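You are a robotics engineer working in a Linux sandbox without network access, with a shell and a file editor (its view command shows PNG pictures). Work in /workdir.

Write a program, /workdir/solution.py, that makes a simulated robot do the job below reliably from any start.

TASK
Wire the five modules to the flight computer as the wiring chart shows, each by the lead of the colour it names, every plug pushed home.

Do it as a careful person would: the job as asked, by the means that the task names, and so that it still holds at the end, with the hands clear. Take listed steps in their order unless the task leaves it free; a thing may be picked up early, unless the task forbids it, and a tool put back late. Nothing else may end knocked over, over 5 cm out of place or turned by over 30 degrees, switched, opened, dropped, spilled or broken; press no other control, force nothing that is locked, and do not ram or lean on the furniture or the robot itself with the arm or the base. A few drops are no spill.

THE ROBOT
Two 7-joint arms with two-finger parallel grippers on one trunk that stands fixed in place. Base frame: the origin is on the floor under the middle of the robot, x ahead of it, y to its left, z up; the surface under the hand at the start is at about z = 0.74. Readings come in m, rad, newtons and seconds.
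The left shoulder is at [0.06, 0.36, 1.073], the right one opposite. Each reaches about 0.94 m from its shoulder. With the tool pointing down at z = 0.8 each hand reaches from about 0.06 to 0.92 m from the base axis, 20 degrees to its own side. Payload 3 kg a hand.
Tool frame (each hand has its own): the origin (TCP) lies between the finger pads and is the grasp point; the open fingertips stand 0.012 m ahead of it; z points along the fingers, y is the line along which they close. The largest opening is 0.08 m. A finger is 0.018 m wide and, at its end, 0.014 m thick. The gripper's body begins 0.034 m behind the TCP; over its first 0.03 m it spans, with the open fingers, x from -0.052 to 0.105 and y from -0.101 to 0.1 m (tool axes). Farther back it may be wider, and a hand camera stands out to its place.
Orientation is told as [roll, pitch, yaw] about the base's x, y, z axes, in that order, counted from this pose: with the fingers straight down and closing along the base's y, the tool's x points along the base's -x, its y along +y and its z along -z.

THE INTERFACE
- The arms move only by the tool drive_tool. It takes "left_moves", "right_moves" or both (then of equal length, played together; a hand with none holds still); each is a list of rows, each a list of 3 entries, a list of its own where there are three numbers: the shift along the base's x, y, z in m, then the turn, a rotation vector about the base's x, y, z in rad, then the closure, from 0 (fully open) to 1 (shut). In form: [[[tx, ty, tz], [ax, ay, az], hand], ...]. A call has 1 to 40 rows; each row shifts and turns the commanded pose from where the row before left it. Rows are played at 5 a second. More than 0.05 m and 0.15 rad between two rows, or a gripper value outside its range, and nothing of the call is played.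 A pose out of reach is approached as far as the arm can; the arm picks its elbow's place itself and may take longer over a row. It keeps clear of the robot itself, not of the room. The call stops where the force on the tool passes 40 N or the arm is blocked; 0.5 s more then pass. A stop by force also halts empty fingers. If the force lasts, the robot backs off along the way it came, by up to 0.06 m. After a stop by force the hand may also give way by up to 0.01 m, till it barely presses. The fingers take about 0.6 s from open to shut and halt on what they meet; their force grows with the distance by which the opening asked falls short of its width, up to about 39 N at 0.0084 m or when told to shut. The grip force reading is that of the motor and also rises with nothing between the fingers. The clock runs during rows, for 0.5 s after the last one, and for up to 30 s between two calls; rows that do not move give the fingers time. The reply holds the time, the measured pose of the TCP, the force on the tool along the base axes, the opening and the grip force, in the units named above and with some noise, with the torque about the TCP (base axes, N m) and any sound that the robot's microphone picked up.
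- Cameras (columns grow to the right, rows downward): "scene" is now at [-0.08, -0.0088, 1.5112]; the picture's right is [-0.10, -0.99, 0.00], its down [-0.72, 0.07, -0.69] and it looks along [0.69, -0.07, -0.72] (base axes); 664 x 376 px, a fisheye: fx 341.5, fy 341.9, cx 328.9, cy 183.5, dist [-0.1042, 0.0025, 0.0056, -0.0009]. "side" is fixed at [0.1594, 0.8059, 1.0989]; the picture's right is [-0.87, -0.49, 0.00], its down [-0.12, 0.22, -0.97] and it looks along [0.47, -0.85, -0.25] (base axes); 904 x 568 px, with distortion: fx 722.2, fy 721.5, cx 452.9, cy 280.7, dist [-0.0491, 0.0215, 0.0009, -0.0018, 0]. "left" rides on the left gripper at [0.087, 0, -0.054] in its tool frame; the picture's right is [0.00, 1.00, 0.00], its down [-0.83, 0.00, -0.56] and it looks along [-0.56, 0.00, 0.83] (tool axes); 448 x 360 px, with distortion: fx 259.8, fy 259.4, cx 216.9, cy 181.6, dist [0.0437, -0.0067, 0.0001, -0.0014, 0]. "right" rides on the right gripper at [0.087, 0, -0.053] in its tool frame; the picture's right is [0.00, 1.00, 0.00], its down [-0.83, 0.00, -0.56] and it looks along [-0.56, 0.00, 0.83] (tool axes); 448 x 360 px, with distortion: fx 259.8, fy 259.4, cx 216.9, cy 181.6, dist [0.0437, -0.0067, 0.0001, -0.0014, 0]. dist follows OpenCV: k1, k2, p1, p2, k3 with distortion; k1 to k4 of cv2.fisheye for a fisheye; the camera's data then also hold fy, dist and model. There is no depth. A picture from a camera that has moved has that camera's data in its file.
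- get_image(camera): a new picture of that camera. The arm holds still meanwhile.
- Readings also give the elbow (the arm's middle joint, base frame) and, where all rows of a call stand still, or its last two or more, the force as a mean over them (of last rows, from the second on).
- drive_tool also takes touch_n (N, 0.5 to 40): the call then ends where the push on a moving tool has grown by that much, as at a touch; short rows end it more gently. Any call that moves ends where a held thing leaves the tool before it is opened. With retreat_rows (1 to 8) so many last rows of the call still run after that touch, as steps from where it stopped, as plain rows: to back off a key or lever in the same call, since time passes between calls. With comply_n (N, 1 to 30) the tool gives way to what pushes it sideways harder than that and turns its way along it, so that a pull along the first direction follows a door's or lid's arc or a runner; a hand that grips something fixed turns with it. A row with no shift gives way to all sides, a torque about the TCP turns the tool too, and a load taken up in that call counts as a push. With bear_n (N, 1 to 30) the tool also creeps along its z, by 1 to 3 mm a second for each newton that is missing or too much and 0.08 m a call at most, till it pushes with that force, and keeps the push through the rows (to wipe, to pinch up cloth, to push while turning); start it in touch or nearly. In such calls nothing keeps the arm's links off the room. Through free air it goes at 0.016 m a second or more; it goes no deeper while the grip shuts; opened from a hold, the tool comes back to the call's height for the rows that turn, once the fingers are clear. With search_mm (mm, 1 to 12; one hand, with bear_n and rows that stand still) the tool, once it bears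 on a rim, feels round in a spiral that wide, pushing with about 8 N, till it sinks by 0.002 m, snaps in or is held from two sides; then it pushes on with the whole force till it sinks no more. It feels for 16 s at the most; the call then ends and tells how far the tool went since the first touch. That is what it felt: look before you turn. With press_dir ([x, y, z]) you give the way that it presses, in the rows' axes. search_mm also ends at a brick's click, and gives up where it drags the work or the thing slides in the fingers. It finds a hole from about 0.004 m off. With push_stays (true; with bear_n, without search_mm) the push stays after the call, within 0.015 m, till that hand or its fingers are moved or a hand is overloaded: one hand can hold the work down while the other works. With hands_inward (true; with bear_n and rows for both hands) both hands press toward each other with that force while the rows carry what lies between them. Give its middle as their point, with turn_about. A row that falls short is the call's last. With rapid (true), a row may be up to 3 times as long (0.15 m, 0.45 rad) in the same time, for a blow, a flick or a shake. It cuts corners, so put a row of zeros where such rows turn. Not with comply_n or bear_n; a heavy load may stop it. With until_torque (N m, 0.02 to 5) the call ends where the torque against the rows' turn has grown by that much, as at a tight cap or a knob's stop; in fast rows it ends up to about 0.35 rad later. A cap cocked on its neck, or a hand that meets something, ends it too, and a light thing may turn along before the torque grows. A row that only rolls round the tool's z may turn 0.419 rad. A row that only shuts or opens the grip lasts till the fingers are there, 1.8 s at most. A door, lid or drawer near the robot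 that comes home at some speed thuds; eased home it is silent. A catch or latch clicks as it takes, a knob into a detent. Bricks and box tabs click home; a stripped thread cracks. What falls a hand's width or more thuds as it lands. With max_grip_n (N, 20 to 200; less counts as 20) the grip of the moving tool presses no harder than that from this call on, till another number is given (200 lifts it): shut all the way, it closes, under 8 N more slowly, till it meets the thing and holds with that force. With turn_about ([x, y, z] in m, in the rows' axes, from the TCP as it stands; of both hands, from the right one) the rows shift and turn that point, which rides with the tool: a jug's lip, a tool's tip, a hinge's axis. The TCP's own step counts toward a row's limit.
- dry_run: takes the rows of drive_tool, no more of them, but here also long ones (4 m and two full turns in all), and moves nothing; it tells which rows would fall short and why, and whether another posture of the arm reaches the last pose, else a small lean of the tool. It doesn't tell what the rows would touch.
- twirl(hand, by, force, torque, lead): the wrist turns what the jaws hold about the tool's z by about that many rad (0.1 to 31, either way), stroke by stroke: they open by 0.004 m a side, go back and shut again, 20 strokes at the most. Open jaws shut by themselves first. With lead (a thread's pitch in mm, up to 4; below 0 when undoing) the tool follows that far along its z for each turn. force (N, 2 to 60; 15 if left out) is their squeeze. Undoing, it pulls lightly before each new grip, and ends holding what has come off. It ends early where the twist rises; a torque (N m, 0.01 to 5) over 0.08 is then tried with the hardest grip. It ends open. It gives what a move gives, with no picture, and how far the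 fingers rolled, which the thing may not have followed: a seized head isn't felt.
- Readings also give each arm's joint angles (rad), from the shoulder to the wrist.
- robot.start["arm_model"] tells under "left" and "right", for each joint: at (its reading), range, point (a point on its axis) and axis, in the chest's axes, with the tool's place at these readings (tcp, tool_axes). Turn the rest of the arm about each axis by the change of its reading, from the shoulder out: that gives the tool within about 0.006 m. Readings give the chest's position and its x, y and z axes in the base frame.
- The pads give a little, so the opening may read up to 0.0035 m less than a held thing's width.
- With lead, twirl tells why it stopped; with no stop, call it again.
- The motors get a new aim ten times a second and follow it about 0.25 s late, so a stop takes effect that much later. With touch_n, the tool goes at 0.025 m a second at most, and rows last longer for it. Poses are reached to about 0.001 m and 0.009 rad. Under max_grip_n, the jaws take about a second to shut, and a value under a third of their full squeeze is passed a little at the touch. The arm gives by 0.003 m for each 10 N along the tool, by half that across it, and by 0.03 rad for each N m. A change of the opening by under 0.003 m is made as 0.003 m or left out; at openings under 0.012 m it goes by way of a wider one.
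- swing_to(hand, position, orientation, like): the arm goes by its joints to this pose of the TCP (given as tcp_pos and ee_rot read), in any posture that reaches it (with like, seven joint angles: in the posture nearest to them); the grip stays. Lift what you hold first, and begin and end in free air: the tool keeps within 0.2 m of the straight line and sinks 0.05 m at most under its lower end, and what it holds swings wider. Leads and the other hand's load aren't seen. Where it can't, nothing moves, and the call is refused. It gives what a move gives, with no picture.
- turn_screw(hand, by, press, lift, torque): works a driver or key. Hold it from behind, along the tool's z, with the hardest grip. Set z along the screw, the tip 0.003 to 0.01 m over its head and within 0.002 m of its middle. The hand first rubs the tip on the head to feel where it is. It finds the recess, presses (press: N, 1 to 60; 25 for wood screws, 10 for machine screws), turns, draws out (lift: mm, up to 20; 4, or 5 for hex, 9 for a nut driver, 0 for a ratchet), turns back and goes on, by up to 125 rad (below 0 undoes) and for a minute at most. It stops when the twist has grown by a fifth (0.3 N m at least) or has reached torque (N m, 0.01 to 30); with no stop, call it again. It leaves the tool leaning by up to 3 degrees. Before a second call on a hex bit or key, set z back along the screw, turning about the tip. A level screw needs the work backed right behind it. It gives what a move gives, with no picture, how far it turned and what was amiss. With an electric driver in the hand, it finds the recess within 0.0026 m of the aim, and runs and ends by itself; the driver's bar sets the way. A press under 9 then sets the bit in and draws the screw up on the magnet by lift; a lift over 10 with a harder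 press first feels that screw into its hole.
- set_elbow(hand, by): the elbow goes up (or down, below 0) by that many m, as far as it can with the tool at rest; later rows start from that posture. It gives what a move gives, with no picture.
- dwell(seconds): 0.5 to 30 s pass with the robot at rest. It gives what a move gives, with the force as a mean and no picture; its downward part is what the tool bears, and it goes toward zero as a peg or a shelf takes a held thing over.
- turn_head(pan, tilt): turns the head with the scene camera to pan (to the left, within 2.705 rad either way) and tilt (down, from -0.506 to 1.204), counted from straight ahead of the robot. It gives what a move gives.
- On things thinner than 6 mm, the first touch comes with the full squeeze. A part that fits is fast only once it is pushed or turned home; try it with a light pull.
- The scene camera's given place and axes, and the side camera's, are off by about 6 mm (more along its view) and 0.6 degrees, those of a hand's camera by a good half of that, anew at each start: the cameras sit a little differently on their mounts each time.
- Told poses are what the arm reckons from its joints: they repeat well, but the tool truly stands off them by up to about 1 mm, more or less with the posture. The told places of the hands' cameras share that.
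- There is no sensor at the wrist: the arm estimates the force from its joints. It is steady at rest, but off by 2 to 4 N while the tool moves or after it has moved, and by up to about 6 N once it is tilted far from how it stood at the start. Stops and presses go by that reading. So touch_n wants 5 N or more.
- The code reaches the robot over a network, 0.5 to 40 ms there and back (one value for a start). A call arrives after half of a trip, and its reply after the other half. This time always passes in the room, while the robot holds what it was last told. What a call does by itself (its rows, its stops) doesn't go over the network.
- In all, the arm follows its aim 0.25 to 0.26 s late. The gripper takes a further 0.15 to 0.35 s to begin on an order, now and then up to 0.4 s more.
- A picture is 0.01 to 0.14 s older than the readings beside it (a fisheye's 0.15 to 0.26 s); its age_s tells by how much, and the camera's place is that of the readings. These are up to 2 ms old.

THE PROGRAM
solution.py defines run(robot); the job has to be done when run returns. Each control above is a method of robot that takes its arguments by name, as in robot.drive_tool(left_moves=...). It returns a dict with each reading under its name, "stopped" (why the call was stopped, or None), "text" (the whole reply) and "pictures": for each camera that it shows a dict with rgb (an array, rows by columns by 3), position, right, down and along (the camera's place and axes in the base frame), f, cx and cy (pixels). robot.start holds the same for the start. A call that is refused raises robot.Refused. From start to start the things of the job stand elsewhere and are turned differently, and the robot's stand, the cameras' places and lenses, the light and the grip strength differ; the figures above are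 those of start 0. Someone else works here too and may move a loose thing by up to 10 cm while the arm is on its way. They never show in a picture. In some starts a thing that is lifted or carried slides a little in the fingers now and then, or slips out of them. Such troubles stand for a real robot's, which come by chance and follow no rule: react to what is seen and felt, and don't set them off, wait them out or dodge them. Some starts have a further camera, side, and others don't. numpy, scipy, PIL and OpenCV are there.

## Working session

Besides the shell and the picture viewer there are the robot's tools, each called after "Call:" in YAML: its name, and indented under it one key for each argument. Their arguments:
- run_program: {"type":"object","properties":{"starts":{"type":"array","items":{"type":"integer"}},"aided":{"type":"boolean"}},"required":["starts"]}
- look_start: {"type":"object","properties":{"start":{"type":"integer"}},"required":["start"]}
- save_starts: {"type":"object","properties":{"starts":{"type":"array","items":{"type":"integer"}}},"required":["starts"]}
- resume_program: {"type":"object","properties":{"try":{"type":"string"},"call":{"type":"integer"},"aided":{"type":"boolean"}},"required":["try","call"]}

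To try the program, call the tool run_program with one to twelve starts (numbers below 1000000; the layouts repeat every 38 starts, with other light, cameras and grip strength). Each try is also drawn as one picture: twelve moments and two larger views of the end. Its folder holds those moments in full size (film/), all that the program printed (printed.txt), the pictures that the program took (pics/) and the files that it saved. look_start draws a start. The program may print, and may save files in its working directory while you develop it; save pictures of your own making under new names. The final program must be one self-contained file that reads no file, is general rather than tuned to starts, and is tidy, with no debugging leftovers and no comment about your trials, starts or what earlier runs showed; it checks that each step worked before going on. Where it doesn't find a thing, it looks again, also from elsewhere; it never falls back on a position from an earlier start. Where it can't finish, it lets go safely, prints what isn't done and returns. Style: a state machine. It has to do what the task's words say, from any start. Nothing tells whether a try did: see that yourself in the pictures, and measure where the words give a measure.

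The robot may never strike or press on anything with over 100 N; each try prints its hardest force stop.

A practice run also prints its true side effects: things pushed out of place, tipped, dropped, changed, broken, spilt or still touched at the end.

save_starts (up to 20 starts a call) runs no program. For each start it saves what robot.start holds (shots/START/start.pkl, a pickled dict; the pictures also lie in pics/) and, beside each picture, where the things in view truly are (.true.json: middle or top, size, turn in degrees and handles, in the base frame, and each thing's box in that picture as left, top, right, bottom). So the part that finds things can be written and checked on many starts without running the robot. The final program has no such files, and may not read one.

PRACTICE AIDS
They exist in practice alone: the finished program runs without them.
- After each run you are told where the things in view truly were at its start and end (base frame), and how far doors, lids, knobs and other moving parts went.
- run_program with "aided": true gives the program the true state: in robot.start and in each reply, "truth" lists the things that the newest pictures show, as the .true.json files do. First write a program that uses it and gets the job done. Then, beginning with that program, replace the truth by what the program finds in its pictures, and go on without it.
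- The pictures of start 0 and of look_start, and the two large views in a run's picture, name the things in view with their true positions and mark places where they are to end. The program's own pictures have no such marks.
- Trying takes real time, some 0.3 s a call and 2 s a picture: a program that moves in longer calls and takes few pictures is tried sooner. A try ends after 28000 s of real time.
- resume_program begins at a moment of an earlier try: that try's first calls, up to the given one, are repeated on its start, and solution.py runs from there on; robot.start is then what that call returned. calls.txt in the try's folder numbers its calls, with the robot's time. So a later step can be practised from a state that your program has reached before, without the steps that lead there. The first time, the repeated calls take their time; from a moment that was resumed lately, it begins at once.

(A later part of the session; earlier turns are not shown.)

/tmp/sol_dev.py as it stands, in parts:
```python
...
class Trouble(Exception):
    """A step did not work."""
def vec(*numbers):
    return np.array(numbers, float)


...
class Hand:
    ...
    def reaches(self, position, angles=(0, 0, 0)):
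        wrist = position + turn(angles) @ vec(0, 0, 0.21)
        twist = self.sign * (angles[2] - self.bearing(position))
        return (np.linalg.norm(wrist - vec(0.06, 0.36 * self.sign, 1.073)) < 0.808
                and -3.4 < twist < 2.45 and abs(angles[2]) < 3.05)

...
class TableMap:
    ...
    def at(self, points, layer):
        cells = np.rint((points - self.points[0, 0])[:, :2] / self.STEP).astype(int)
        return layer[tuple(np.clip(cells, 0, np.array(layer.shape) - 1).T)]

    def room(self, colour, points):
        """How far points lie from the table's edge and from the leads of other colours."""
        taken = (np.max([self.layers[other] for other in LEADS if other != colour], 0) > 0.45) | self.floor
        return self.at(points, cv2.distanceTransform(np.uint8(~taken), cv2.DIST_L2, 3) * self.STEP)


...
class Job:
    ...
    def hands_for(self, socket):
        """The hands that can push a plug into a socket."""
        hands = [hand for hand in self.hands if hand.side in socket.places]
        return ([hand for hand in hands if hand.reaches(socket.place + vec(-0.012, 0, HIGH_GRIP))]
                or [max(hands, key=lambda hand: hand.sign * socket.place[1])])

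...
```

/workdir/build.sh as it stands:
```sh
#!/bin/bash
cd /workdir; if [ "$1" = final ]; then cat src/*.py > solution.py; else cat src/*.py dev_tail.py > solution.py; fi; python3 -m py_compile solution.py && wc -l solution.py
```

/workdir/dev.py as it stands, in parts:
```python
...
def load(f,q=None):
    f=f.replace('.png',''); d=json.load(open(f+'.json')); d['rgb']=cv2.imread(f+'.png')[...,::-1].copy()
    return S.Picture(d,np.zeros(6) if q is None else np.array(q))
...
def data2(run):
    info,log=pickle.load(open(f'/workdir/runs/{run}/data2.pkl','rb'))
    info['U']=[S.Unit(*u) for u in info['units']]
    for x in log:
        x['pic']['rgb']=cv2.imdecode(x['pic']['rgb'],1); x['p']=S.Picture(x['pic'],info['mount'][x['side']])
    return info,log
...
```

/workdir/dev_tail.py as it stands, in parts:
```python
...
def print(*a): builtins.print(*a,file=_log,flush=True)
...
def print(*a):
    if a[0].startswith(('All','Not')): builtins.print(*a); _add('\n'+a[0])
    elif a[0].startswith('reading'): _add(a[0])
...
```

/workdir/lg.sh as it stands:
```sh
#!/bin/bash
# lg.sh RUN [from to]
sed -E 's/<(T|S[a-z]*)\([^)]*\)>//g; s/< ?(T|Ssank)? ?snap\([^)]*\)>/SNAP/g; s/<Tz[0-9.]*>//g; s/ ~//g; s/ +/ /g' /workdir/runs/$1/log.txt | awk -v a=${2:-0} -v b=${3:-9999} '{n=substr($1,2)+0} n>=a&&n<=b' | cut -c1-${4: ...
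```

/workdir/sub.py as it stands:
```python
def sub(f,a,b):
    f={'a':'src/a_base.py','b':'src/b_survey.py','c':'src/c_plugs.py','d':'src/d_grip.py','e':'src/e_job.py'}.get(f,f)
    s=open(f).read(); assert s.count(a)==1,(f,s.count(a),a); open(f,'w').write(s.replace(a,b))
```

```bash
cd /workdir && cat exp.py; ./lg.sh 047_start39 0 999 160; sed -n 513,522p runs/047_start39/calls.txt
```

```text
"""exp.py RUN N 'python code defining experiment(j)': builds a solution.py that continues a try from call N."""
import sys,pickle,subprocess,numpy as np
run,n,code=sys.argv[1],int(sys.argv[2]),sys.argv[3]
subprocess.run('./build.sh >/dev/null',shell=True)
info,log=pickle.load(open(f'runs/{run}/data2.pkl','rb'))
T=[t for x in [x for x in log if x['n']>n and x['tag']=='look_over'][:3] for t in x['truth']]
so=[]
for c,p in info['sockets']:
    pl=np.mean(list(p.values()),0)
    so.append((c,{k:v.tolist() for k,v in p.items()},any(t['name']==c+' plug' and np.linalg.norm(np.array(t['centre'])-pl+(.014,0,0))<.006 for t in T)))
s=open('solution.py').read()
s+=f'''
def _setup(j):
    j.units=[Unit(vec(*f),w,d) for f,w,d in {[(u[0].tolist(),u[1],u[2]) for u in info['units']]}]
    for h in j.hands: h.mount=vec(*{ {k:v.tolist() for k,v in info['mount'].items()} }[h.side]); h.first_joints=[0.11,-0.34,0.129,2.386,0.049,1.094,0.209] if h.side=='left' else [0.176,-0.311,0.141,2.442,0.051,1.009,0.284]
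    for c,p,f in {so}:
        j.sockets.append(Socket(c,False,1 if c in('white','green') else -1,{{k:vec(*v) for k,v in p.items()}},filled=f,tries=1)); k=j.sockets[-1]; k.on_module=abs(k.place[1]-j.units[0].face[1])>.12
    experiment(j); return j.look_over
Job.survey=_setup
{code}
_run=run
def run(robot):
    _run(robot); builtins.print(open('log.txt').read()[-1500:])
'''
open('solution.py','w').write(s)
survey (734.8 85.7 774.2)
c80 yellow M OUT D156 y-298 r(-4 -0 -97) | gD | PUT_DOWN
c102 red M OUT D108 y-331 r(0 -2 -89) | gD | PUT_DOWN
c123 blue M OUT D68 y-443 r(-3 1 -90) | gD al10 | PUT_DOWN 
c146 green M OUT D224 y248 l(0 0 86) | gD | PUT_DOWN
c168 white M OUT D57 y275 l(-1 -1 92) | RAKE
c184 white M OUT D84 y274 l(-1 0 101) | g lean-5 | PUT_DOWN 
c206 white C D52 y-50 l(0 0 -82) | g lean10 | PUT_DOWN 
c227 white C D139 y-22 l(0 0 -93) | gD SNAP
c251 green C D240 y-50 l(0 -0 -91) | gD held(1.1 0.4 -3.4)t7 !!green plug did not go home | PUT_DOWN 
c282 green C D135 y-50 l(-0 -0 -60) | gD SNAP
c307 green M D242 y330 l(-0 -0 100) | gD SNAP
c332 white M D105 y424 l(-0 0 74) | gD SNAP
c356 blue C D75 y-145 l(-0 0 86) | g lean-10 | PUT_DOWN <the held thing left thz54.3> !!plug was held back or slipped 
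c375 blue C D69 y-142 l(0 0 84) | g lean-10 al-12 | PUT_DOWN
c396 blue C D138 y20 l(-0 0 92) | g SNAP
c421 yellow C D122 y-146 l(-0 2 65) | g lean10 al20 | PUT_DOWN
c442 yellow C D138 y110 l(-0 6 84) top2 | gD <the held thing left thz63.5> !!plug was held back or slipped 
c461 yellow C D141 y112 l(-2 -1 91) top2 | gD al10 | PUT_DOWN
c480 yellow C D139 y112 l(-0 7 84) top2 | gD al-12 | PUT_DOWN 
c501 yellow C D139 y113 l(0 5 83) top2 snag0 | DRAG <Sthe force on the tool z24.4>
c518 yellow C D138 y106 l(0 4 83) top2 | gD al20 | PUT_DOWN
c538 yellow C D139 y113 l(-0 5 84) top2 | g al-20 | PUT_DOWN 
c559 yellow C D139 y113 l(-0 5 84) top2 snagNone | DRAG <Sthe force on the tool z24.7> <the force on the tool z24.6>
c575 red C D145 y-143 r(-1 3 85) | g SNAP
c600 blue M D127 y-376 r(0 -1 -66) | gD SNAP
c624 yellow M PARK D188 y-361 r(3 -1 -98) | g | PUT_DOWN
c644 red M D165 y-494 r(-2 2 -88) | gD SNAP
c669 yellow C D144 y55 l(-0 6 79) top2 | g SNAP
c695 yellow M D138 y-334 r(-2 3 -87) | g tilt al20 snag2 | PUT_DOWN
c717 yellow M D131 y-293 r(-3 4 -82) | g lean-5 al2 snag1 | PUT_DOWN 
c739 yellow M D192 y-260 r(0 0 -99) | g SNAP
c764 CHECK r+ b+ y+ r+ g+ b+ w+ y+ g+ w+
All five modules are wired.
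513 989.3 s drive_tool
514 989.3 s get_image
515 993.7 s drive_tool
516 997.0 s drive_tool
517 999.3 s drive_tool
518 1000.0 s drive_tool
519 1001.0 s drive_tool
520 1003.7 s drive_tool
521 1003.7 s get_image
522 1003.7 s get_image
```

```bash
cd /workdir && python3 - <<'E'
import pickle,numpy as np
info,log=pickle.load(open('runs/047_start39/data2.pkl','rb'))
for x in log:
    if 505<x['n']<526: print(x['n'],x['tag'],x['side'],x['plug'])
E
python3 - <<'E'
import pickle,numpy as np
info,log=pickle.load(open('/workdir/runs/043_start30/data2.pkl','rb'))
for x in log:
    if 460<x['n']<476: print(x['n'],x['tag'],x['side'],x['plug'])
E
grep -n -i "force" runs/047_start39/printed.txt | head
```

```text
506 look_over right {'colour': 'yellow', 'centre': array([0.59752862, 0.19572348, 0.74706602]), 'angles': array([-1.05617592e-03,  1.29546165e-01,  1.46651463e+00])}
508 look_over left {'colour': 'yellow', 'centre': array([0.59752862, 0.19572348, 0.74706602]), 'angles': array([-1.05617592e-03,  1.29546165e-01,  1.46651463e+00])}
510 inspect left {'colour': 'yellow', 'centre': array([0.59532739, 0.19865886, 0.747     ]), 'angles': array([0.        , 0.        , 1.57079633])}
512 inspect left {'colour': 'yellow', 'centre': array([0.59532739, 0.19865886, 0.747     ]), 'angles': array([0.        , 0.        , 1.57079633])}
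514 inspect left {'colour': 'yellow', 'centre': array([0.59532739, 0.19865886, 0.747     ]), 'angles': array([0.        , 0.        , 1.57079633])}
521 look_over left {'colour': 'yellow', 'centre': array([0.59746471, 0.1972246 , 0.74660885]), 'angles': array([1.06431729e-03, 9.36759029e-02, 1.45134241e+00])}
522 look_over right {'colour': 'yellow', 'centre': array([0.59746471, 0.1972246 , 0.74660885]), 'angles': array([1.06431729e-03, 9.36759029e-02, 1.45134241e+00])}
524 look_over left {'colour': 'yellow', 'centre': array([0.59746471, 0.1972246 , 0.74660885]), 'angles': array([1.06431729e-03, 9.36759029e-02, 1.45134241e+00])}
462 look_over right {'colour': 'yellow', 'centre': array([ 0.61295083, -0.29047224,  0.74643761]), 'angles': array([-0.1228251 , -0.00996399, -1.66998894])}
464 inspect right {'colour': 'yellow', 'centre': array([ 0.61478188, -0.27682124,  0.747     ]), 'angles': array([ 0.        ,  0.        , -1.57079633])}
466 inspect right {'colour': 'yellow', 'centre': array([ 0.61478188, -0.27682124,  0.747     ]), 'angles': array([ 0.        ,  0.        , -1.57079633])}
468 inspect right {'colour': 'yellow', 'centre': array([ 0.61478188, -0.27682124,  0.747     ]), 'angles': array([ 0.        ,  0.        , -1.57079633])}
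475 look_over left {'colour': 'yellow', 'centre': array([ 0.61431182, -0.27555989,  0.74689752]), 'angles': array([-0.14350712, -0.03123703, -1.66050663])}
```

```bash
cd /workdir && python3 exp.py 047_start39 514 '
def experiment(j):
    r=j.robot; o=r.r.drive_tool
    def d(**k):
        x=o(**k); _add("\n"+str({a:b for a,b in k.items() if "moves" not in a})+" "+_mm(x["left_tcp_pos"])+" F"+str(np.round(x["left_contact_force"],1))+" op"+str(x["left_opening"])+" gf"+str(x["left_grasp_force"])+" "+(x["stopped"] or "")[:260]); return x
    class P:
        def __getattr__(s,n): return d if n=="drive_tool" else getattr(r,n)
    h=j.hand=j.hands[0]; h.robot=P()
    j.plug=Plug("yellow",vec(0.59746471, 0.1972246 , 0.74660885),vec(0.001,0.0937,1.4513)); j.socket=[s for s in j.sockets if s.colour=="yellow" and not s.on_module][0]
    for t in (0,1,2,3):
        j.socket.tries=t; _add(f"\n--- {t}")
        j.drag(); h.look()
    raise SystemError
' && sed -i 's/read()\[-1500:\]/read()[-4500:]/' solution.py
```

```text
(no output)
```

Call:
resume_program:
  try: "047_start39"
  call: 514
  aided: true

```text
start 39: the program ran to its end; ended at 1025 s after 23 calls; force stops 4, the hardest at 40 N; side effects: none; picture: runs/048_start39/film.png
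truly, at the start (base frame, m): white lead middle [0.688, 0.12, 0.743]; white plug middle [0.678, 0.36, 0.746], turned 2.0 degrees; white plug middle [0.698, -0.12, 0.746], turned -178.0 degrees; green lead middle [0.499, 0.092, 0.743]; green plug middle [0.512, 0.332, 0.746], turned -3.0 degrees; green plug middle [0.485, -0.148, 0.746], turned 177.0 degrees; yellow lead middle [0.615, 0.025, 0.744]; yellow plug middle [0.644, 0.263, 0.746], turned -8.0 degrees; yellow plug middle [0.579, -0.212, 0.746], turned 172.0 degrees; blue lead middle [0.668, -0.118, 0.743]; blue plug middle [0.671, 0.125, 0.747], turned -1.0 degrees; blue plug middle [0.666, -0.36, 0.747], turned 179.0 degrees; red lead middle [0.583, -0.01, 0.743]; red plug middle [0.54, 0.225, 0.746], turned 8.0 degrees; red plug middle [0.625, -0.243, 0.746], turned 178.0 degrees
truly, at the end (base frame, m): white lead middle [0.61, 0.259, 0.753]; white plug middle [0.72, 0.385, 0.774], turned -90.0 degrees; white plug middle [0.72, 0.129, 0.774], turned -90.0 degrees; green lead middle [0.606, 0.157, 0.754]; green plug middle [0.72, 0.275, 0.774], turned -90.0 degrees; green plug middle [0.72, 0.041, 0.774], turned -90.0 degrees; yellow lead middle [0.571, -0.027, 0.745]; yellow plug middle [0.588, 0.214, 0.747], turned -4.0 degrees; yellow plug middle [0.548, -0.266, 0.746], turned 173.0 degrees; blue lead middle [0.594, -0.069, 0.75]; blue plug middle [0.722, 0.085, 0.774], turned -90.0 degrees; blue plug middle [0.611, -0.294, 0.747], turned -159.0 degrees; red lead middle [0.57, -0.3, 0.743]; red plug middle [0.589, -0.061, 0.746], turned -5.0 degrees; red plug middle [0.566, -0.54, 0.746], turned -178.0 degrees; wiring chart middle [0.913, 0.052, 0.885], turned -90.0 degrees
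785.6) F[-0.4  0.6 -0.6] op0.0 gf22.7 
{'touch_n': 5} (597.1 189.4 764.3) F[0.1 2.5 1.4] op0.0 gf22.4 stopped in row 13 (left hand): the force on the tool changed by as much as was asked; the commanded pose now lies on the row's line, as far along as the tool got
{'bear_n': 6, 'press_dir': [0, 0, -1]} (598.3 218.5 765.0) F[ 0.5 -0.2  3. ] op0.0 gf0.0 stopped in row 11 (left hand): the force on the tool passed its limit at 40 N (the readings are from after the stop); the commanded pose is now the measured one
{} (597.9 218.1 803.7) F[-0.7  1.4  0.5] op0.0 gf0.1 
--- 1 | DRAG
{} (598.0 217.6 865.4) F[-1.9  1.5 -2.2] op0.0 gf0.0 
{} (597.7 199.3 785.2) F[-0.7  1.4 -1.3] op0.0 gf0.0 
{'touch_n': 5} (598.1 199.2 764.4) F[0.9 2.2 1.7] op0.0 gf0.0 stopped in row 13 (left hand): the force on the tool changed by as much as was asked; the commanded pose now lies on the row's line, as far along as the tool got
{'bear_n': 6, 'press_dir': [0, 0, -1]} (596.1 183.0 764.5) F[0.4 0.3 3.7] op0.0 gf0.1 stopped in row 8 (left hand): the force on the tool passed its limit at 40 N (the readings are from after the stop); the commanded pose is now the measured one
{} (596.5 183.5 803.1) F[ 0.3  2.1 -1.2] op0.0 gf0.1 
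--- 2 | DRAG
{} (596.7 183.4 865.7) F[ 0.1  1.7 -1.2] op0.0 gf0.1 
{} (600.8 192.0 785.6) F[ 2.2  1.4 -1.2] op0.0 gf0.1 
{'touch_n': 5} (600.6 191.5 764.4) F[-1.   2.   1.1] op0.0 gf0.0 stopped in row 14 (left hand): the force on the tool changed by as much as was asked; the commanded pose now lies on the row's line, as far along as the tool got
{'bear_n': 6, 'press_dir': [0, 0, -1]} (594.6 197.3 764.5) F[1.8 2.4 0.1] op0.0 gf0.3 stopped in row 5 (left hand): the force on the tool passed its limit at 40 N (the readings are from after the stop); the commanded pose is now the measured one
{} (594.3 197.1 804.1) F[ 1.2  0.3 -1.1] op0.0 gf0.1 
--- 3 | DRAG
{} (594.3 197.0 864.3) F[0.8 1.  0.8] op0.0 gf0.2 
{} (597.6 192.2 785.7) F[-0.5  0.3  0.8] op0.0 gf0.0 
{'touch_n': 5} (597.2 192.2 764.4) F[0.8 1.  1.6] op0.0 gf0.1 stopped in row 14 (left hand): the force on the tool changed by as much as was asked; the commanded pose now lies on the row's line, as far along as the tool got
{'bear_n': 6, 'press_dir': [0, 0, -1]} (597.7 199.1 764.5) F[1.2 2.7 0.4] op0.0 gf0.1 stopped in row 4 (left hand): the force on the tool passed its limit at 40 N (the readings are from after the stop); the commanded pose is now the measured one
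{} (597.7 198.5 803.9) F[0.3 2.2 1.1] op0.0 gf0.1
```

```bash
cd /workdir && python3 - <<'E'
from sub import sub
sub('e','''        cost += (table.at(points, table.rim) < 0.045) - 6 * np.minimum(table.room(socket.colour, points), 0.028)
        for plug in self.loose:
            if np.linalg.norm(plug.centre - self.plug.centre) > 0.012:
                cost += 0.3 * (np.linalg.norm(points - plug.centre, axis=1) < 0.055)
        return next(point for point in points[np.argsort(cost)] if self.hand.reaches(point + vec(0.025, 0, 0))
                    and any(hand.reaches(point + vec(0.025, 0, 0)) for hand in self.hands_for(socket)))
''','''        cost += table.at(points, table.rim) < 0.045
        cost -= 6 * np.minimum(table.room(socket.colour, points), 0.028)
        cost += 0.3 * (np.linalg.norm(points - self.plug.centre, axis=1) < 0.03)
        for plug in self.loose:
            if np.linalg.norm(plug.centre - self.plug.centre) > 0.012:
                cost += 0.3 * (np.linalg.norm(points - plug.centre, axis=1) < 0.055)
        for point in points[np.argsort(cost)]:
            beyond = point + vec(0.025, 0, 0)
            if self.hand.reaches(beyond) and any(hand.reaches(beyond) for hand in self.hands_for(socket)):
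                return point
        raise Trouble("there is no place within reach to lay the plug")
''')
E
./build.sh
```

```text
1471 solution.py
```

Call:
run_program:
  starts: [46,47,48,49,51,52,53,54,56,57,64,66]

```text
start 46: the program ran to its end; ended at 1373 s after 704 calls; force stops 0; side effects: none; picture: runs/049_start46/film.png
truly, at the start (base frame, m): white lead middle [0.595, 0.142, 0.743]; white plug middle [0.546, 0.377, 0.746], turned 12.0 degrees; white plug middle [0.643, -0.094, 0.746], turned -168.0 degrees; green lead middle [0.486, 0.046, 0.744]; green plug middle [0.522, 0.283, 0.746], turned -11.0 degrees; green plug middle [0.423, -0.184, 0.746], turned 164.0 degrees; yellow lead middle [0.56, -0.026, 0.743]; yellow plug middle [0.6, 0.211, 0.748], turned -11.0 degrees; yellow plug middle [0.527, -0.265, 0.746], turned 171.0 degrees; blue lead middle [0.578, -0.151, 0.743]; blue plug middle [0.561, 0.091, 0.747], turned 3.0 degrees; blue plug middle [0.581, -0.393, 0.747], turned 178.0 degrees; red lead middle [0.457, -0.031, 0.743]; red plug middle [0.433, 0.207, 0.746], turned 1.0 degrees; red plug middle [0.481, -0.266, 0.746], turned 172.0 degrees; wiring chart middle [0.852, -0.02, 0.885], turned -89.0 degrees
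truly, at the end (base frame, m): white lead middle [0.559, 0.208, 0.755]; white plug middle [0.67, 0.335, 0.775], turned -90.0 degrees; white plug middle [0.67, 0.079, 0.773], turned -90.0 degrees; green lead middle [0.556, 0.107, 0.754]; green plug middle [0.67, 0.225, 0.774], turned -90.0 degrees; green plug middle [0.67, -0.009, 0.774], turned -90.0 degrees; yellow lead middle [0.564, -0.024, 0.755]; yellow plug middle [0.67, 0.123, 0.774], turned -89.0 degrees; yellow plug middle [0.671, -0.155, 0.774], turned -90.0 degrees; blue lead middle [0.568, -0.119, 0.754]; blue plug middle [0.672, 0.035, 0.774], turned -90.0 degrees; blue plug middle [0.673, -0.255, 0.774], turned -90.0 degrees; red lead middle [0.569, -0.2, 0.756]; red plug middle [0.671, -0.053, 0.774], turned -90.0 degrees; red plug middle [0.671, -0.355, 0.774], turned -90.0 degrees
All five modules are wired.
t 1373 {'look_over': 26, 'put_down': 10, 'push_home': 13, 'drag': 3, 'check_all': 2, 'recover': 3}

start 47: the program ran to its end; ended at 1140 s after 573 calls; force stops 0; side effects: none; picture: runs/049_start47/film.png
truly, at the start (base frame, m): white lead middle [0.567, 0.11, 0.743]; white plug middle [0.583, 0.35, 0.746], turned -7.0 degrees; white plug middle [0.551, -0.129, 0.746], turned 170.0 degrees; green lead middle [0.421, 0.022, 0.743]; green plug middle [0.428, 0.262, 0.746], turned -2.0 degrees; green plug middle [0.414, -0.219, 0.746], turned 178.0 degrees; yellow lead middle [0.497, 0.026, 0.743]; yellow plug middle [0.48, 0.266, 0.746], turned 4.0 degrees; yellow plug middle [0.515, -0.214, 0.746], turned -175.0 degrees; blue lead middle [0.534, -0.091, 0.744]; blue plug middle [0.551, 0.141, 0.747], turned 17.0 degrees; blue plug middle [0.492, -0.329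, 0.747], turned 174.0 degrees; red lead middle [0.517, -0.213, 0.744]; red plug middle [0.402, -0.013, 0.746], turned 47.0 degrees; red plug middle [0.552, -0.446, 0.746], turned -177.0 degrees; wiring chart middle [0.804, -0.001, 0.885], turned -91.0 degrees
truly, at the end (base frame, m): white lead middle [0.509, 0.209, 0.755]; white plug middle [0.62, 0.335, 0.775], turned -90.0 degrees; white plug middle [0.62, 0.079, 0.774], turned -90.0 degrees; green lead middle [0.518, 0.079, 0.754]; green plug middle [0.62, 0.225, 0.774], turned -89.0 degrees; green plug middle [0.62, -0.01, 0.774], turned -89.0 degrees; yellow lead middle [0.513, -0.017, 0.757]; yellow plug middle [0.62, 0.123, 0.774], turned -90.0 degrees; yellow plug middle [0.62, -0.155, 0.775], turned -90.0 degrees; blue lead middle [0.516, -0.112, 0.755]; blue plug middle [0.622, 0.035, 0.774], turned -90.0 degrees; blue plug middle [0.622, -0.255, 0.774], turned -90.0 degrees; red lead middle [0.535, -0.183, 0.753]; red plug middle [0.62, -0.053, 0.775], turned -91.0 degrees; red plug middle [0.621, -0.355, 0.774], turned -90.0 degrees
All five modules are wired.
t 1140 {'look_over': 21, 'put_down': 9, 'rake': 1, 'push_home': 10, 'check_all': 1}

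start 48: the program ran to its end; ended at 1162 s after 579 calls; force stops 0; side effects: none; picture: runs/049_start48/film.png
truly, at the start (base frame, m): white lead middle [0.705, 0.071, 0.743]; white plug middle [0.729, 0.311, 0.746], turned -6.0 degrees; white plug middle [0.682, -0.168, 0.746], turned 174.0 degrees; green lead middle [0.599, -0.019, 0.743]; green plug middle [0.64, 0.217, 0.746], turned -10.0 degrees; green plug middle [0.557, -0.257, 0.746], turned 170.0 degrees; yellow lead middle [0.672, -0.077, 0.743]; yellow plug middle [0.69, 0.163, 0.746], turned -4.0 degrees; yellow plug middle [0.656, -0.317, 0.746], turned 176.0 degrees; blue lead middle [0.736, -0.07, 0.743]; blue plug middle [0.745, 0.172, 0.747], turned -2.0 degrees; blue plug middle [0.726, -0.313, 0.747], turned 178.0 degrees; red lead middle [0.627, -0.136, 0.743]; red plug middle [0.651, 0.103, 0.746], turned -6.0 degrees; red plug middle [0.603, -0.376, 0.746], turned 174.0 degrees; wiring chart middle [0.951, -0.06, 0.885], turned -90.0 degrees
truly, at the end (base frame, m): white lead middle [0.659, 0.156, 0.755]; white plug middle [0.77, 0.285, 0.775], turned -90.0 degrees; white plug middle [0.77, 0.029, 0.774], turned -90.0 degrees; green lead middle [0.656, 0.057, 0.755]; green plug middle [0.77, 0.175, 0.774], turned -90.0 degrees; green plug middle [0.77, -0.059, 0.774], turned -90.0 degrees; yellow lead middle [0.666, -0.08, 0.756]; yellow plug middle [0.77, 0.073, 0.774], turned -89.0 degrees; yellow plug middle [0.77, -0.205, 0.775], turned -89.0 degrees; blue lead middle [0.671, -0.148, 0.755]; blue plug middle [0.772, -0.015, 0.774], turned -90.0 degrees; blue plug middle [0.773, -0.305, 0.774], turned -90.0 degrees; red lead middle [0.669, -0.251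, 0.754]; red plug middle [0.771, -0.103, 0.774], turned -90.0 degrees; red plug middle [0.771, -0.405, 0.773], turned -90.0 degrees
All five modules are wired.
t 1162 {'look_over': 22, 'put_down': 8, 'push_home': 10, 'drag': 3, 'check_all': 1}

start 49: the program ran to its end; ended at 1217 s after 597 calls; force stops 0; side effects: none; picture: runs/049_start49/film.png
truly, at the start (base frame, m): white lead middle [0.726, 0.262, 0.743]; white plug middle [0.764, 0.495, 0.746], turned -13.0 degrees; white plug middle [0.765, 0.036, 0.746], turned -156.0 degrees; green lead middle [0.56, 0.027, 0.743]; green plug middle [0.589, 0.266, 0.746], turned -7.0 degrees; green plug middle [0.531, -0.212, 0.746], turned 173.0 degrees; yellow lead middle [0.62, -0.074, 0.744]; yellow plug middle [0.672, 0.142, 0.746], turned -45.0 degrees; yellow plug middle [0.636, -0.309, 0.746], turned 172.0 degrees; blue lead middle [0.655, 0.036, 0.744]; blue plug middle [0.675, 0.273, 0.747], turned -20.0 degrees; blue plug middle [0.664, -0.204, 0.747], turned 177.0 degrees; red lead middle [0.589, 0.014, 0.745]; red plug middle [0.613, 0.245, 0.747], turned -28.0 degrees; red plug middle [0.573, -0.222, 0.746], turned 165.0 degrees
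truly, at the end (base frame, m): white lead middle [0.659, 0.257, 0.754]; white plug middle [0.77, 0.385, 0.774], turned -90.0 degrees; white plug middle [0.77, 0.13, 0.774], turned -91.0 degrees; green lead middle [0.656, 0.157, 0.754]; green plug middle [0.77, 0.275, 0.774], turned -90.0 degrees; green plug middle [0.77, 0.041, 0.774], turned -90.0 degrees; yellow lead middle [0.663, 0.033, 0.758]; yellow plug middle [0.77, 0.173, 0.774], turned -90.0 degrees; yellow plug middle [0.77, -0.105, 0.775], turned -90.0 degrees; blue lead middle [0.666, -0.061, 0.754]; blue plug middle [0.772, 0.085, 0.774], turned -90.0 degrees; blue plug middle [0.772, -0.204, 0.774], turned -91.0 degrees; red lead middle [0.669, -0.151, 0.755]; red plug middle [0.771, -0.003, 0.774], turned -90.0 degrees; red plug middle [0.771, -0.305, 0.774], turned -90.0 degrees
All five modules are wired.
t 1217 {'look_over': 22, 'put_down': 10, 'rake': 1, 'drag': 1, 'push_home': 11, 'recover': 1, 'check_all': 1}

start 51: the program ran to its end; ended at 1443 s after 734 calls; force stops 1, the hardest at 40 N; side effects: none; picture: runs/049_start51/film.png
truly, at the start (base frame, m): white lead middle [0.577, 0.119, 0.743]; white plug middle [0.583, 0.359, 0.746], turned -1.0 degrees; white plug middle [0.553, -0.12, 0.746], turned 169.0 degrees; green lead middle [0.396, -0.09, 0.743]; green plug middle [0.405, 0.151, 0.746], turned -2.0 degrees; green plug middle [0.387, -0.33, 0.746], turned 178.0 degrees; yellow lead middle [0.516, -0.038, 0.747]; yellow plug middle [0.53, 0.202, 0.748], turned -74.0 degrees; yellow plug middle [0.473, -0.274, 0.748], turned 34.0 degrees; blue lead middle [0.575, -0.198, 0.743]; blue plug middle [0.585, 0.044, 0.747], turned -1.0 degrees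; blue plug middle [0.565, -0.44, 0.747], turned 178.0 degrees; red lead middle [0.468, -0.149, 0.743]; red plug middle [0.418, 0.086, 0.746], turned 12.0 degrees; red plug middle [0.518, -0.384, 0.746], turned -170.0 degrees; wiring chart middle [0.799, -0.067, 0.885], turned -89.0 degrees
truly, at the end (base frame, m): white lead middle [0.51, 0.157, 0.754]; white plug middle [0.62, 0.285, 0.774], turned -90.0 degrees; white plug middle [0.62, 0.029, 0.774], turned -90.0 degrees; green lead middle [0.506, 0.056, 0.754]; green plug middle [0.62, 0.175, 0.774], turned -90.0 degrees; green plug middle [0.62, -0.059, 0.774], turned -90.0 degrees; yellow lead middle [0.512, -0.066, 0.755]; yellow plug middle [0.62, 0.073, 0.774], turned -90.0 degrees; yellow plug middle [0.62, -0.204, 0.773], turned -94.0 degrees; blue lead middle [0.516, -0.159, 0.756]; blue plug middle [0.621, -0.015, 0.774], turned -91.0 degrees; blue plug middle [0.622, -0.305, 0.774], turned -90.0 degrees; red lead middle [0.519, -0.251, 0.754]; red plug middle [0.621, -0.103, 0.774], turned -90.0 degrees; red plug middle [0.621, -0.405, 0.774], turned -90.0 degrees
All five modules are wired.
t 1443 {'look_over': 29, 'put_down': 13, 'push_home': 10, 'drag': 2, 'dangle': 3, 'recover': 2, 'check_all': 1}

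start 52: the program ran to its end; ended at 1098 s after 563 calls; force stops 0; side effects: none; picture: runs/049_start52/film.png
truly, at the start (base frame, m): white lead middle [0.573, 0.135, 0.743]; white plug middle [0.58, 0.375, 0.746], turned -1.0 degrees; white plug middle [0.55, -0.104, 0.746], turned 171.0 degrees; green lead middle [0.467, 0.052, 0.743]; green plug middle [0.486, 0.292, 0.746], turned -5.0 degrees; green plug middle [0.448, -0.188, 0.746], turned 175.0 degrees; yellow lead middle [0.642, 0.089, 0.743]; yellow plug middle [0.636, 0.329, 0.746], turned 2.0 degrees; yellow plug middle [0.649, -0.152, 0.746], turned -178.0 degrees; blue lead middle [0.593, 0.011, 0.743]; blue plug middle [0.604, 0.253, 0.747], turned -3.0 degrees; blue plug middle [0.58, -0.231, 0.747], turned 177.0 degrees; red lead middle [0.524, -0.084, 0.743]; red plug middle [0.499, 0.155, 0.746], turned 6.0 degrees; red plug middle [0.548, -0.324, 0.746], turned -174.0 degrees; wiring chart middle [0.855, 0.056, 0.885], turned -92.0 degrees
truly, at the end (base frame, m): white lead middle [0.559, 0.257, 0.755]; white plug middle [0.67, 0.385, 0.774], turned -90.0 degrees; white plug middle [0.67, 0.129, 0.774], turned -90.0 degrees; green lead middle [0.556, 0.158, 0.754]; green plug middle [0.67, 0.275, 0.774], turned -90.0 degrees; green plug middle [0.67, 0.041, 0.774], turned -91.0 degrees; yellow lead middle [0.563, 0.033, 0.756]; yellow plug middle [0.67, 0.173, 0.774], turned -89.0 degrees; yellow plug middle [0.67, -0.104, 0.774], turned -90.0 degrees; blue lead middle [0.568, -0.069, 0.754]; blue plug middle [0.672, 0.085, 0.774], turned -90.0 degrees; blue plug middle [0.673, -0.205, 0.774], turned -90.0 degrees; red lead middle [0.569, -0.15, 0.756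]; red plug middle [0.671, -0.003, 0.774], turned -90.0 degrees; red plug middle [0.671, -0.305, 0.774], turned -90.0 degrees
All five modules are wired.
t 1098 {'look_over': 19, 'put_down': 7, 'rake': 1, 'push_home': 11, 'recover': 1, 'check_all': 2}

start 53: the program ran to its end; ended at 1043 s after 537 calls; force stops 0; side effects: none; picture: runs/049_start53/film.png
truly, at the start (base frame, m): white lead middle [0.731, 0.08, 0.744]; white plug middle [0.787, 0.315, 0.746], turned -14.0 degrees; white plug middle [0.66, -0.148, 0.747], turned 156.0 degrees; green lead middle [0.535, -0.028, 0.743]; green plug middle [0.533, 0.213, 0.746], turned 1.0 degrees; green plug middle [0.538, -0.268, 0.746], turned -179.0 degrees; yellow lead middle [0.626, -0.088, 0.743]; yellow plug middle [0.596, 0.15, 0.746], turned 7.0 degrees; yellow plug middle [0.657, -0.327, 0.746], turned -173.0 degrees; blue lead middle [0.676, -0.092, 0.744]; blue plug middle [0.637, 0.147, 0.747], turned 6.0 degrees; blue plug middle [0.741, -0.325, 0.747], turned -160.0 degrees; red lead middle [0.693, -0.174, 0.743]; red plug middle [0.698, 0.066, 0.746], turned -2.0 degrees; red plug middle [0.685, -0.414, 0.746], turned -179.0 degrees
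truly, at the end (base frame, m): white lead middle [0.659, 0.107, 0.755]; white plug middle [0.77, 0.235, 0.774], turned -90.0 degrees; white plug middle [0.77, -0.02, 0.774], turned -90.0 degrees; green lead middle [0.656, 0.007, 0.754]; green plug middle [0.77, 0.125, 0.774], turned -90.0 degrees; green plug middle [0.771, -0.108, 0.774], turned -90.0 degrees; yellow lead middle [0.662, -0.115, 0.757]; yellow plug middle [0.77, 0.023, 0.774], turned -90.0 degrees; yellow plug middle [0.771, -0.255, 0.774], turned -90.0 degrees; blue lead middle [0.666, -0.213, 0.755]; blue plug middle [0.772, -0.065, 0.774], turned -90.0 degrees; blue plug middle [0.773, -0.355, 0.774], turned -90.0 degrees; red lead middle [0.669, -0.302, 0.754]; red plug middle [0.771, -0.153, 0.774], turned -90.0 degrees; red plug middle [0.771, -0.455, 0.774], turned -90.0 degrees
All five modules are wired.
t 1043 {'look_over': 20, 'put_down': 7, 'push_home': 10, 'drag': 2, 'check_all': 1}

start 54: the program ran to its end; ended at 1317 s after 687 calls; force stops 1, the hardest at 40 N; side effects: none; picture: runs/049_start54/film.png
truly, at the start (base frame, m): white lead middle [0.626, 0.012, 0.743]; white plug middle [0.607, 0.252, 0.746], turned 6.0 degrees; white plug middle [0.643, -0.228, 0.75], turned -174.0 degrees; green lead middle [0.554, -0.024, 0.743]; green plug middle [0.525, 0.213, 0.746], turned 4.0 degrees; green plug middle [0.579, -0.261, 0.746], turned -175.0 degrees; yellow lead middle [0.553, -0.109, 0.744]; yellow plug middle [0.616, 0.117, 0.75], turned -32.0 degrees; yellow plug middle [0.551, -0.348, 0.746], turned 179.0 degrees; blue lead middle [0.649, -0.123, 0.743]; blue plug middle [0.655, 0.119, 0.747], turned -2.0 degrees; blue plug middle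 [0.642, -0.366, 0.747], turned 178.0 degrees; red lead middle [0.466, -0.075, 0.743]; red plug middle [0.479, 0.165, 0.746], turned -3.0 degrees; red plug middle [0.453, -0.316, 0.746], turned 177.0 degrees; wiring chart middle [0.851, -0.06, 0.885], turned -90.0 degrees
truly, at the end (base frame, m): white lead middle [0.559, 0.158, 0.755]; white plug middle [0.67, 0.285, 0.774], turned -90.0 degrees; white plug middle [0.67, 0.03, 0.774], turned -90.0 degrees; green lead middle [0.558, 0.054, 0.755]; green plug middle [0.67, 0.175, 0.774], turned -90.0 degrees; green plug middle [0.67, -0.059, 0.774], turned -90.0 degrees; yellow lead middle [0.563, -0.065, 0.756]; yellow plug middle [0.67, 0.073, 0.774], turned -90.0 degrees; yellow plug middle [0.67, -0.204, 0.775], turned -91.0 degrees; blue lead middle [0.569, -0.17, 0.753]; blue plug middle [0.672, -0.015, 0.774], turned -90.0 degrees; blue plug middle [0.673, -0.305, 0.774], turned -90.0 degrees; red lead middle [0.569, -0.25, 0.755]; red plug middle [0.671, -0.103, 0.774], turned -90.0 degrees; red plug middle [0.671, -0.405, 0.773], turned -90.0 degrees
All five modules are wired.
t 1317 {'look_over': 26, 'put_down': 13, 'rake': 1, 'recover': 2, 'push_home': 10, 'drag': 1, 'check_all': 1}

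start 56: the program ran to its end; ended at 1402 s after 696 calls; force stops 0; side effects: none; picture: runs/049_start56/film.png
truly, at the start (base frame, m): white lead middle [0.709, 0.096, 0.743]; white plug middle [0.746, 0.334, 0.746], turned -9.0 degrees; white plug middle [0.673, -0.142, 0.746], turned 171.0 degrees; green lead middle [0.541, -0.019, 0.743]; green plug middle [0.534, 0.221, 0.746], turned 2.0 degrees; green plug middle [0.548, -0.26, 0.746], turned -178.0 degrees; yellow lead middle [0.63, -0.051, 0.743]; yellow plug middle [0.623, 0.189, 0.746], turned 2.0 degrees; yellow plug middle [0.637, -0.292, 0.746], turned -178.0 degrees; blue lead middle [0.755, -0.07, 0.743]; blue plug middle [0.754, 0.173, 0.747], turned 0.0 degrees; blue plug middle [0.757, -0.312, 0.747], turned -180.0 degrees; red lead middle [0.575, -0.13, 0.743]; red plug middle [0.585, 0.111, 0.746], turned -2.0 degrees; red plug middle [0.565, -0.37, 0.746], turned 178.0 degrees
truly, at the end (base frame, m): white lead middle [0.66, 0.16, 0.754]; white plug middle [0.77, 0.285, 0.774], turned -90.0 degrees; white plug middle [0.77, 0.029, 0.774], turned -90.0 degrees; green lead middle [0.656, 0.056, 0.753]; green plug middle [0.77, 0.175, 0.773], turned -90.0 degrees; green plug middle [0.77, -0.059, 0.774], turned -90.0 degrees; yellow lead middle [0.665, -0.079, 0.756]; yellow plug middle [0.77, 0.073, 0.774], turned -90.0 degrees; yellow plug middle [0.77, -0.205, 0.773], turned -90.0 degrees; blue lead middle [0.669, -0.15, 0.754]; blue plug middle [0.772, -0.015, 0.774], turned -90.0 degrees; blue plug middle [0.772, -0.305, 0.774], turned -90.0 degrees; red lead middle [0.669, -0.25, 0.755]; red plug middle [0.771, -0.103, 0.774], turned -90.0 degrees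; red plug middle [0.771, -0.405, 0.773], turned -90.0 degrees
All five modules are wired.
t 1402 {'look_over': 27, 'put_down': 12, 'rake': 1, 'drag': 4, 'push_home': 11, 'recover': 1, 'check_all': 1}

start 57: the program ran to its end; ended at 1378 s after 718 calls; force stops 0; side effects: none; picture: runs/049_start57/film.png
truly, at the start (base frame, m): white lead middle [0.744, 0.05, 0.743]; white plug middle [0.753, 0.29, 0.746], turned -2.0 degrees; white plug middle [0.736, -0.19, 0.746], turned 179.0 degrees; green lead middle [0.612, 0.002, 0.743]; green plug middle [0.595, 0.241, 0.746], turned 1.0 degrees; green plug middle [0.64, -0.237, 0.746], turned -172.0 degrees; yellow lead middle [0.684, -0.09, 0.743]; yellow plug middle [0.721, 0.148, 0.746], turned -9.0 degrees; yellow plug middle [0.646, -0.327, 0.746], turned 171.0 degrees; blue lead middle [0.706, -0.255, 0.743]; blue plug middle [0.755, -0.018, 0.748], turned -14.0 degrees; blue plug middle [0.663, -0.494, 0.747], turned 169.0 degrees; red lead middle [0.594, -0.238, 0.743]; red plug middle [0.575, -0.003, 0.746], turned -9.0 degrees; red plug middle [0.626, -0.476, 0.746], turned -174.0 degrees
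truly, at the end (base frame, m): white lead middle [0.659, 0.107, 0.755]; white plug middle [0.77, 0.235, 0.774], turned -90.0 degrees; white plug middle [0.77, -0.02, 0.774], turned -91.0 degrees; green lead middle [0.657, 0.006, 0.755]; green plug middle [0.77, 0.125, 0.774], turned -90.0 degrees; green plug middle [0.771, -0.109, 0.774], turned -90.0 degrees; yellow lead middle [0.663, -0.115, 0.755]; yellow plug middle [0.77, 0.023, 0.774], turned -90.0 degrees; yellow plug middle [0.771, -0.255, 0.774], turned -90.0 degrees; blue lead middle [0.67, -0.22, 0.752]; blue plug middle [0.772, -0.064, 0.774], turned -90.0 degrees; blue plug middle [0.773, -0.355, 0.774], turned -90.0 degrees; red lead middle [0.669, -0.301, 0.756]; red plug middle [0.771, -0.153, 0.774], turned -90.0 degrees; red plug middle [0.771, -0.455, 0.775], turned -89.0 degrees
All five modules are wired.
t 1377 {'look_over': 26, 'put_down': 10, 'rake': 1, 'push_home': 11, 'drag': 2, 'check_all': 2}

start 64: the program ran to its end; ended at 1086 s after 573 calls; force stops 0; side effects: none; picture: runs/049_start64/film.png
truly, at the start (base frame, m): white lead middle [0.642, 0.143, 0.744]; white plug middle [0.625, 0.383, 0.746], turned 5.0 degrees; white plug middle [0.668, -0.096, 0.747], turned -172.0 degrees; green lead middle [0.444, 0.099, 0.743]; green plug middle [0.443, 0.34, 0.746], turned 1.0 degrees; green plug middle [0.434, -0.142, 0.748], turned 175.0 degrees; yellow lead middle [0.522, 0.059, 0.743]; yellow plug middle [0.485, 0.297, 0.746], turned 9.0 degrees; yellow plug middle [0.559, -0.178, 0.746], turned -171.0 degrees; blue lead middle [0.656, -0.107, 0.743]; blue plug middle [0.657, 0.132, 0.747], turned 6.0 degrees; blue plug middle [0.655, -0.349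, 0.747], turned 179.0 degrees; red lead middle [0.46, -0.043, 0.743]; red plug middle [0.49, 0.196, 0.746], turned -7.0 degrees; red plug middle [0.43, -0.282, 0.746], turned 173.0 degrees; wiring chart middle [0.851, 0.041, 0.885], turned -91.0 degrees
truly, at the end (base frame, m): white lead middle [0.559, 0.257, 0.755]; white plug middle [0.67, 0.385, 0.774], turned -90.0 degrees; white plug middle [0.67, 0.129, 0.774], turned -91.0 degrees; green lead middle [0.556, 0.159, 0.754]; green plug middle [0.67, 0.275, 0.774], turned -90.0 degrees; green plug middle [0.67, 0.041, 0.773], turned -90.0 degrees; yellow lead middle [0.563, 0.035, 0.756]; yellow plug middle [0.67, 0.173, 0.774], turned -90.0 degrees; yellow plug middle [0.67, -0.105, 0.775], turned -90.0 degrees; blue lead middle [0.567, -0.066, 0.754]; blue plug middle [0.672, 0.085, 0.774], turned -90.0 degrees; blue plug middle [0.673, -0.205, 0.774], turned -90.0 degrees; red lead middle [0.569, -0.15, 0.756]; red plug middle [0.671, -0.003, 0.774], turned -90.0 degrees; red plug middle [0.671, -0.305, 0.774], turned -90.0 degrees
All five modules are wired.
t 1086 {'look_over': 20, 'put_down': 7, 'rake': 1, 'push_home': 10, 'drag': 1, 'check_all': 2}

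start 66: the program ran to its end; ended at 1109 s after 553 calls; force stops 1, the hardest at 40 N; side effects: none; picture: runs/049_start66/film.png
truly, at the start (base frame, m): white lead middle [0.674, 0.035, 0.743]; white plug middle [0.657, 0.275, 0.746], turned 1.0 degrees; white plug middle [0.692, -0.204, 0.746], turned -176.0 degrees; green lead middle [0.521, 0.131, 0.743]; green plug middle [0.543, 0.371, 0.746], turned -7.0 degrees; green plug middle [0.5, -0.109, 0.746], turned 175.0 degrees; yellow lead middle [0.554, -0.02, 0.743]; yellow plug middle [0.561, 0.22, 0.746], turned -6.0 degrees; yellow plug middle [0.572, -0.259, 0.746], turned -173.0 degrees; blue lead middle [0.67, -0.147, 0.744]; blue plug middle [0.672, 0.094, 0.751], turned 3.0 degrees; blue plug middle [0.648, -0.389, 0.747], turned 168.0 degrees; red lead middle [0.648, -0.051, 0.743]; red plug middle [0.668, 0.189, 0.747], turned -6.0 degrees; red plug middle [0.629, -0.291, 0.746], turned 174.0 degrees; wiring chart middle [0.906, 0.005, 0.885], turned -88.0 degrees
truly, at the end (base frame, m): white lead middle [0.609, 0.207, 0.754]; white plug middle [0.72, 0.335, 0.774], turned -90.0 degrees; white plug middle [0.72, 0.079, 0.774], turned -90.0 degrees; green lead middle [0.624, 0.07, 0.758]; green plug middle [0.72, 0.225, 0.774], turned -90.0 degrees; green plug middle [0.72, -0.009, 0.774], turned -90.0 degrees; yellow lead middle [0.613, -0.015, 0.757]; yellow plug middle [0.72, 0.123, 0.774], turned -90.0 degrees; yellow plug middle [0.72, -0.155, 0.775], turned -90.0 degrees; blue lead middle [0.619, -0.118, 0.753]; blue plug middle [0.722, 0.035, 0.774], turned -90.0 degrees; blue plug middle [0.723, -0.255, 0.774], turned -90.0 degrees; red lead middle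 [0.625, -0.187, 0.756]; red plug middle [0.721, -0.053, 0.774], turned -90.0 degrees; red plug middle [0.721, -0.355, 0.774], turned -90.0 degrees
All five modules are wired.
t 1108 {'look_over': 20, 'put_down': 8, 'drag': 1, 'push_home': 10, 'check_all': 1}
```

```bash
cd /workdir; cp -r src src_v7; for s in 51 46 54; do echo == $s; ./lg.sh 049_start$s 0 999 150 | grep -v '| gD SNAP' | grep -v '| gD | PUT_DOWN'; done; grep -h CHECK runs/049_*/log.txt | sed 's/ ~//g' | cut -c1-150
```

```text
== 51
survey (634.8 -14.9 773.4)
c80 yellow M OUT D160 y-259 r(-87 0 -104) | gD op-5.8 | PUT_DOWN 
c126 blue M OUT D69 y-424 r(-3 -0 -93) | g lean10 | PUT_DOWN 
c191 white C D78 y-51 r(0 0 -87) | g lean5 | PUT_DOWN 
c315 blue C D63 y-145 r(-1 -2 85) | g lean-10 al10 | PUT_DOWN 
c364 yellow C D144 y-136 r(87 1 74) snag11 | DRAG <Sz29.1>
c380 yellow C D147 y-160 r(87 2 76) | g lean10 al16 snag2 op-5.8 | PUT_DOWN 
c402 yellow C D150 y59 l(89 0 83) | DANGLE !!fingers meet something beside 
c419 yellow C D150 y59 l(90 0 83) | gD op-5.6 | PUT_DOWN
c440 yellow C D130 y34 l(85 0 80) | DANGLE
c461 yellow C D132 y29 r(-84 11 118) | gD op-5.8 | PUT_DOWN 
c484 yellow C D221 y92 l(88 0 93) | gD op-5.8 | PUT_DOWN
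c506 yellow C D117 y49 l(90 -2 43) | DANGLE < thudz265.7>
c528 red C D178 y-107 r(-5 0 75) | gD al10 | PUT_DOWN 
c576 yellow M D159 y77 r(30 8 -84) | g al-5 snag2 SNAP
c602 blue M D120 y-142 sc0.43 r(-0 1 126) sc0.47 snag21 | DRAG <Sthe force on the tool z27.3>
c618 blue M D122 y-145 r(16 0 -39) | g lean-10 al-20 snag3 | PUT_DOWN <the held thing left thz74.9> !!plug was held back or slipped 
c684 yellow C D207 y152 l(1 14 93) | g SNAP
c710 CHECK r+ b+ y+ r+ g+ b+ w+ y+ g+ w+
All five modules are wired.
== 46
survey (685.1 34.9 773.6)
c133 blue M OUT D104 y-427 r(-2 -0 -92) | gD al10 | PUT_DOWN 
c202 white C D57 y-50 l(0 1 -82) | g lean10 | PUT_DOWN 
c248 green C D233 y-50 l(2 9 -104) | g SNAP
c328 yellow C D107 y-151 l(-5 -0 77) snag62 | DRAG <Sz24.0>
c345 yellow C D111 y-173 r(-4 0 79) | g lean5 al-12 | PUT_DOWN
c395 blue C D135 y-128 r(0 0 81) sc0.42 snag22 | DRAG <S popz29.9>
c412 CHECK r- b- y- r- g+ b- w+ y- g+ w+
c434 blue C D144 y-160 r(-1 -0 82) | g al-5 !!blue plug did not go home | PUT_DOWN 
c489 yellow C D33 y82 l(15 39 55) | DRAG !!fingers miss the plug
c505 yellow C D40 y86 l(2 29 57) | g lean-10 tilt | PUT_DOWN 
c578 yellow M D154 y-323 r(1 -0 -83) | gD !!yellow plug did not go home | PUT_DOWN 
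c607 yellow M D176 y-271 r(-0 -2 -89) | g SNAP
c681 CHECK r+ b+ y+ r+ g0.1/0.42/-2 b+ w+ y+ g+ w+
All five modules are wired.
== 54
survey (683.7 -15.2 773.7)
c124 blue M OUT D42 y-348 r(-1 -1 -92) | RAKE
c140 blue M OUT D75 y-344 r(1 -1 -108) | g lean5 | PUT_DOWN 
c185 white M OUT D75 y263 l(-0 -1 95) | g lean-5 | PUT_DOWN 
c208 blue C PARK D58 y-4 r(-0 -0 61) | g lean-10 al20 snag1 | PUT_DOWN <the held thing left thz39.3> !!plug was held back or slipped 
c229 blue C PARK D57 y29 r(-89 -3 65) | g lean-10 al20 snag2 | PUT_DOWN
c251 blue M OUT D102 y-292 r(-2 -0 -86) | g lean5 | PUT_DOWN 
c293 white M OUT D116 y284 l(-1 -1 87) | gD al-12 | PUT_DOWN
c313 blue C PARK D89 y-5 r(-0 -1 58) | g lean-5 al20 | PUT_DOWN
c335 white C D110 y-7 l(-1 14 -45) | gD al10 | PUT_DOWN 
c386 green C D148 y-44 r(2 -2 -69) snag25 | DRAG <Sthe force on the tool z24.2>
c402 green C D153 y-22 r(1 -2 -63) | g lean-5 al20 snag1 | PUT_DOWN
c475 yellow C D156 y29 l(-2 -1 69) | gD al2 SNAP
c658 CHECK r+ b+ y+ r+ g+ b+ w+ y+ g+ w+
All five modules are wired.
c412 CHECK r- b- y- r- g+ b- w+ y- g+ w+
c681 CHECK r+ b+ y+ r+ g0.1/0.42/-2 b+ w+ y+ g+ w+
c550 CHECK r+ b+ y+ r+ g+ b+ w+ y+ g+ w+
c556 CHECK r+ b+ y+ r+ g+ b+ w+ y+ g+ w+
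c574 CHECK r+ b+ y+ r+ g+ b+ w1.6/0.81/-1 y+ g+ w+
c710 CHECK r+ b+ y+ r+ g+ b+ w+ y+ g+ w+
c509 CHECK r+ b+ y+ r+ g1.1/0.42/0 b+ w2.0/0.71/0 y+ g+ w+ | PUSH_AGAIN <Tz45.9>
c539 CHECK r+ b+ y+ r+ g+ b+ w+ y+ g+ w+
c514 CHECK r+ b+ y+ r+ g+ b+ w+ y+ g+ w+
c658 CHECK r+ b+ y+ r+ g+ b+ w+ y+ g+ w+
c673 CHECK r+ b+ y+ r+ g+ b+ w+ y+ g+ w+
c346 CHECK r- b- y- r- g- b- w+ y- g- w-
c687 CHECK r+ b+ y+ r+ g+ b+ w+ y+ g+ w+
c519 CHECK r+ b+ y+ r+ g2.9/0.53/-13 b+ w+ y+ g+ w+ | PUSH_AGAIN <Tz45.9>
c549 CHECK r+ b+ y+ r+ g+ b+ w+ y+ g+ w+
c530 CHECK r+ b+ y+ r+ g+ b+ w+ y+ g+ w+
```

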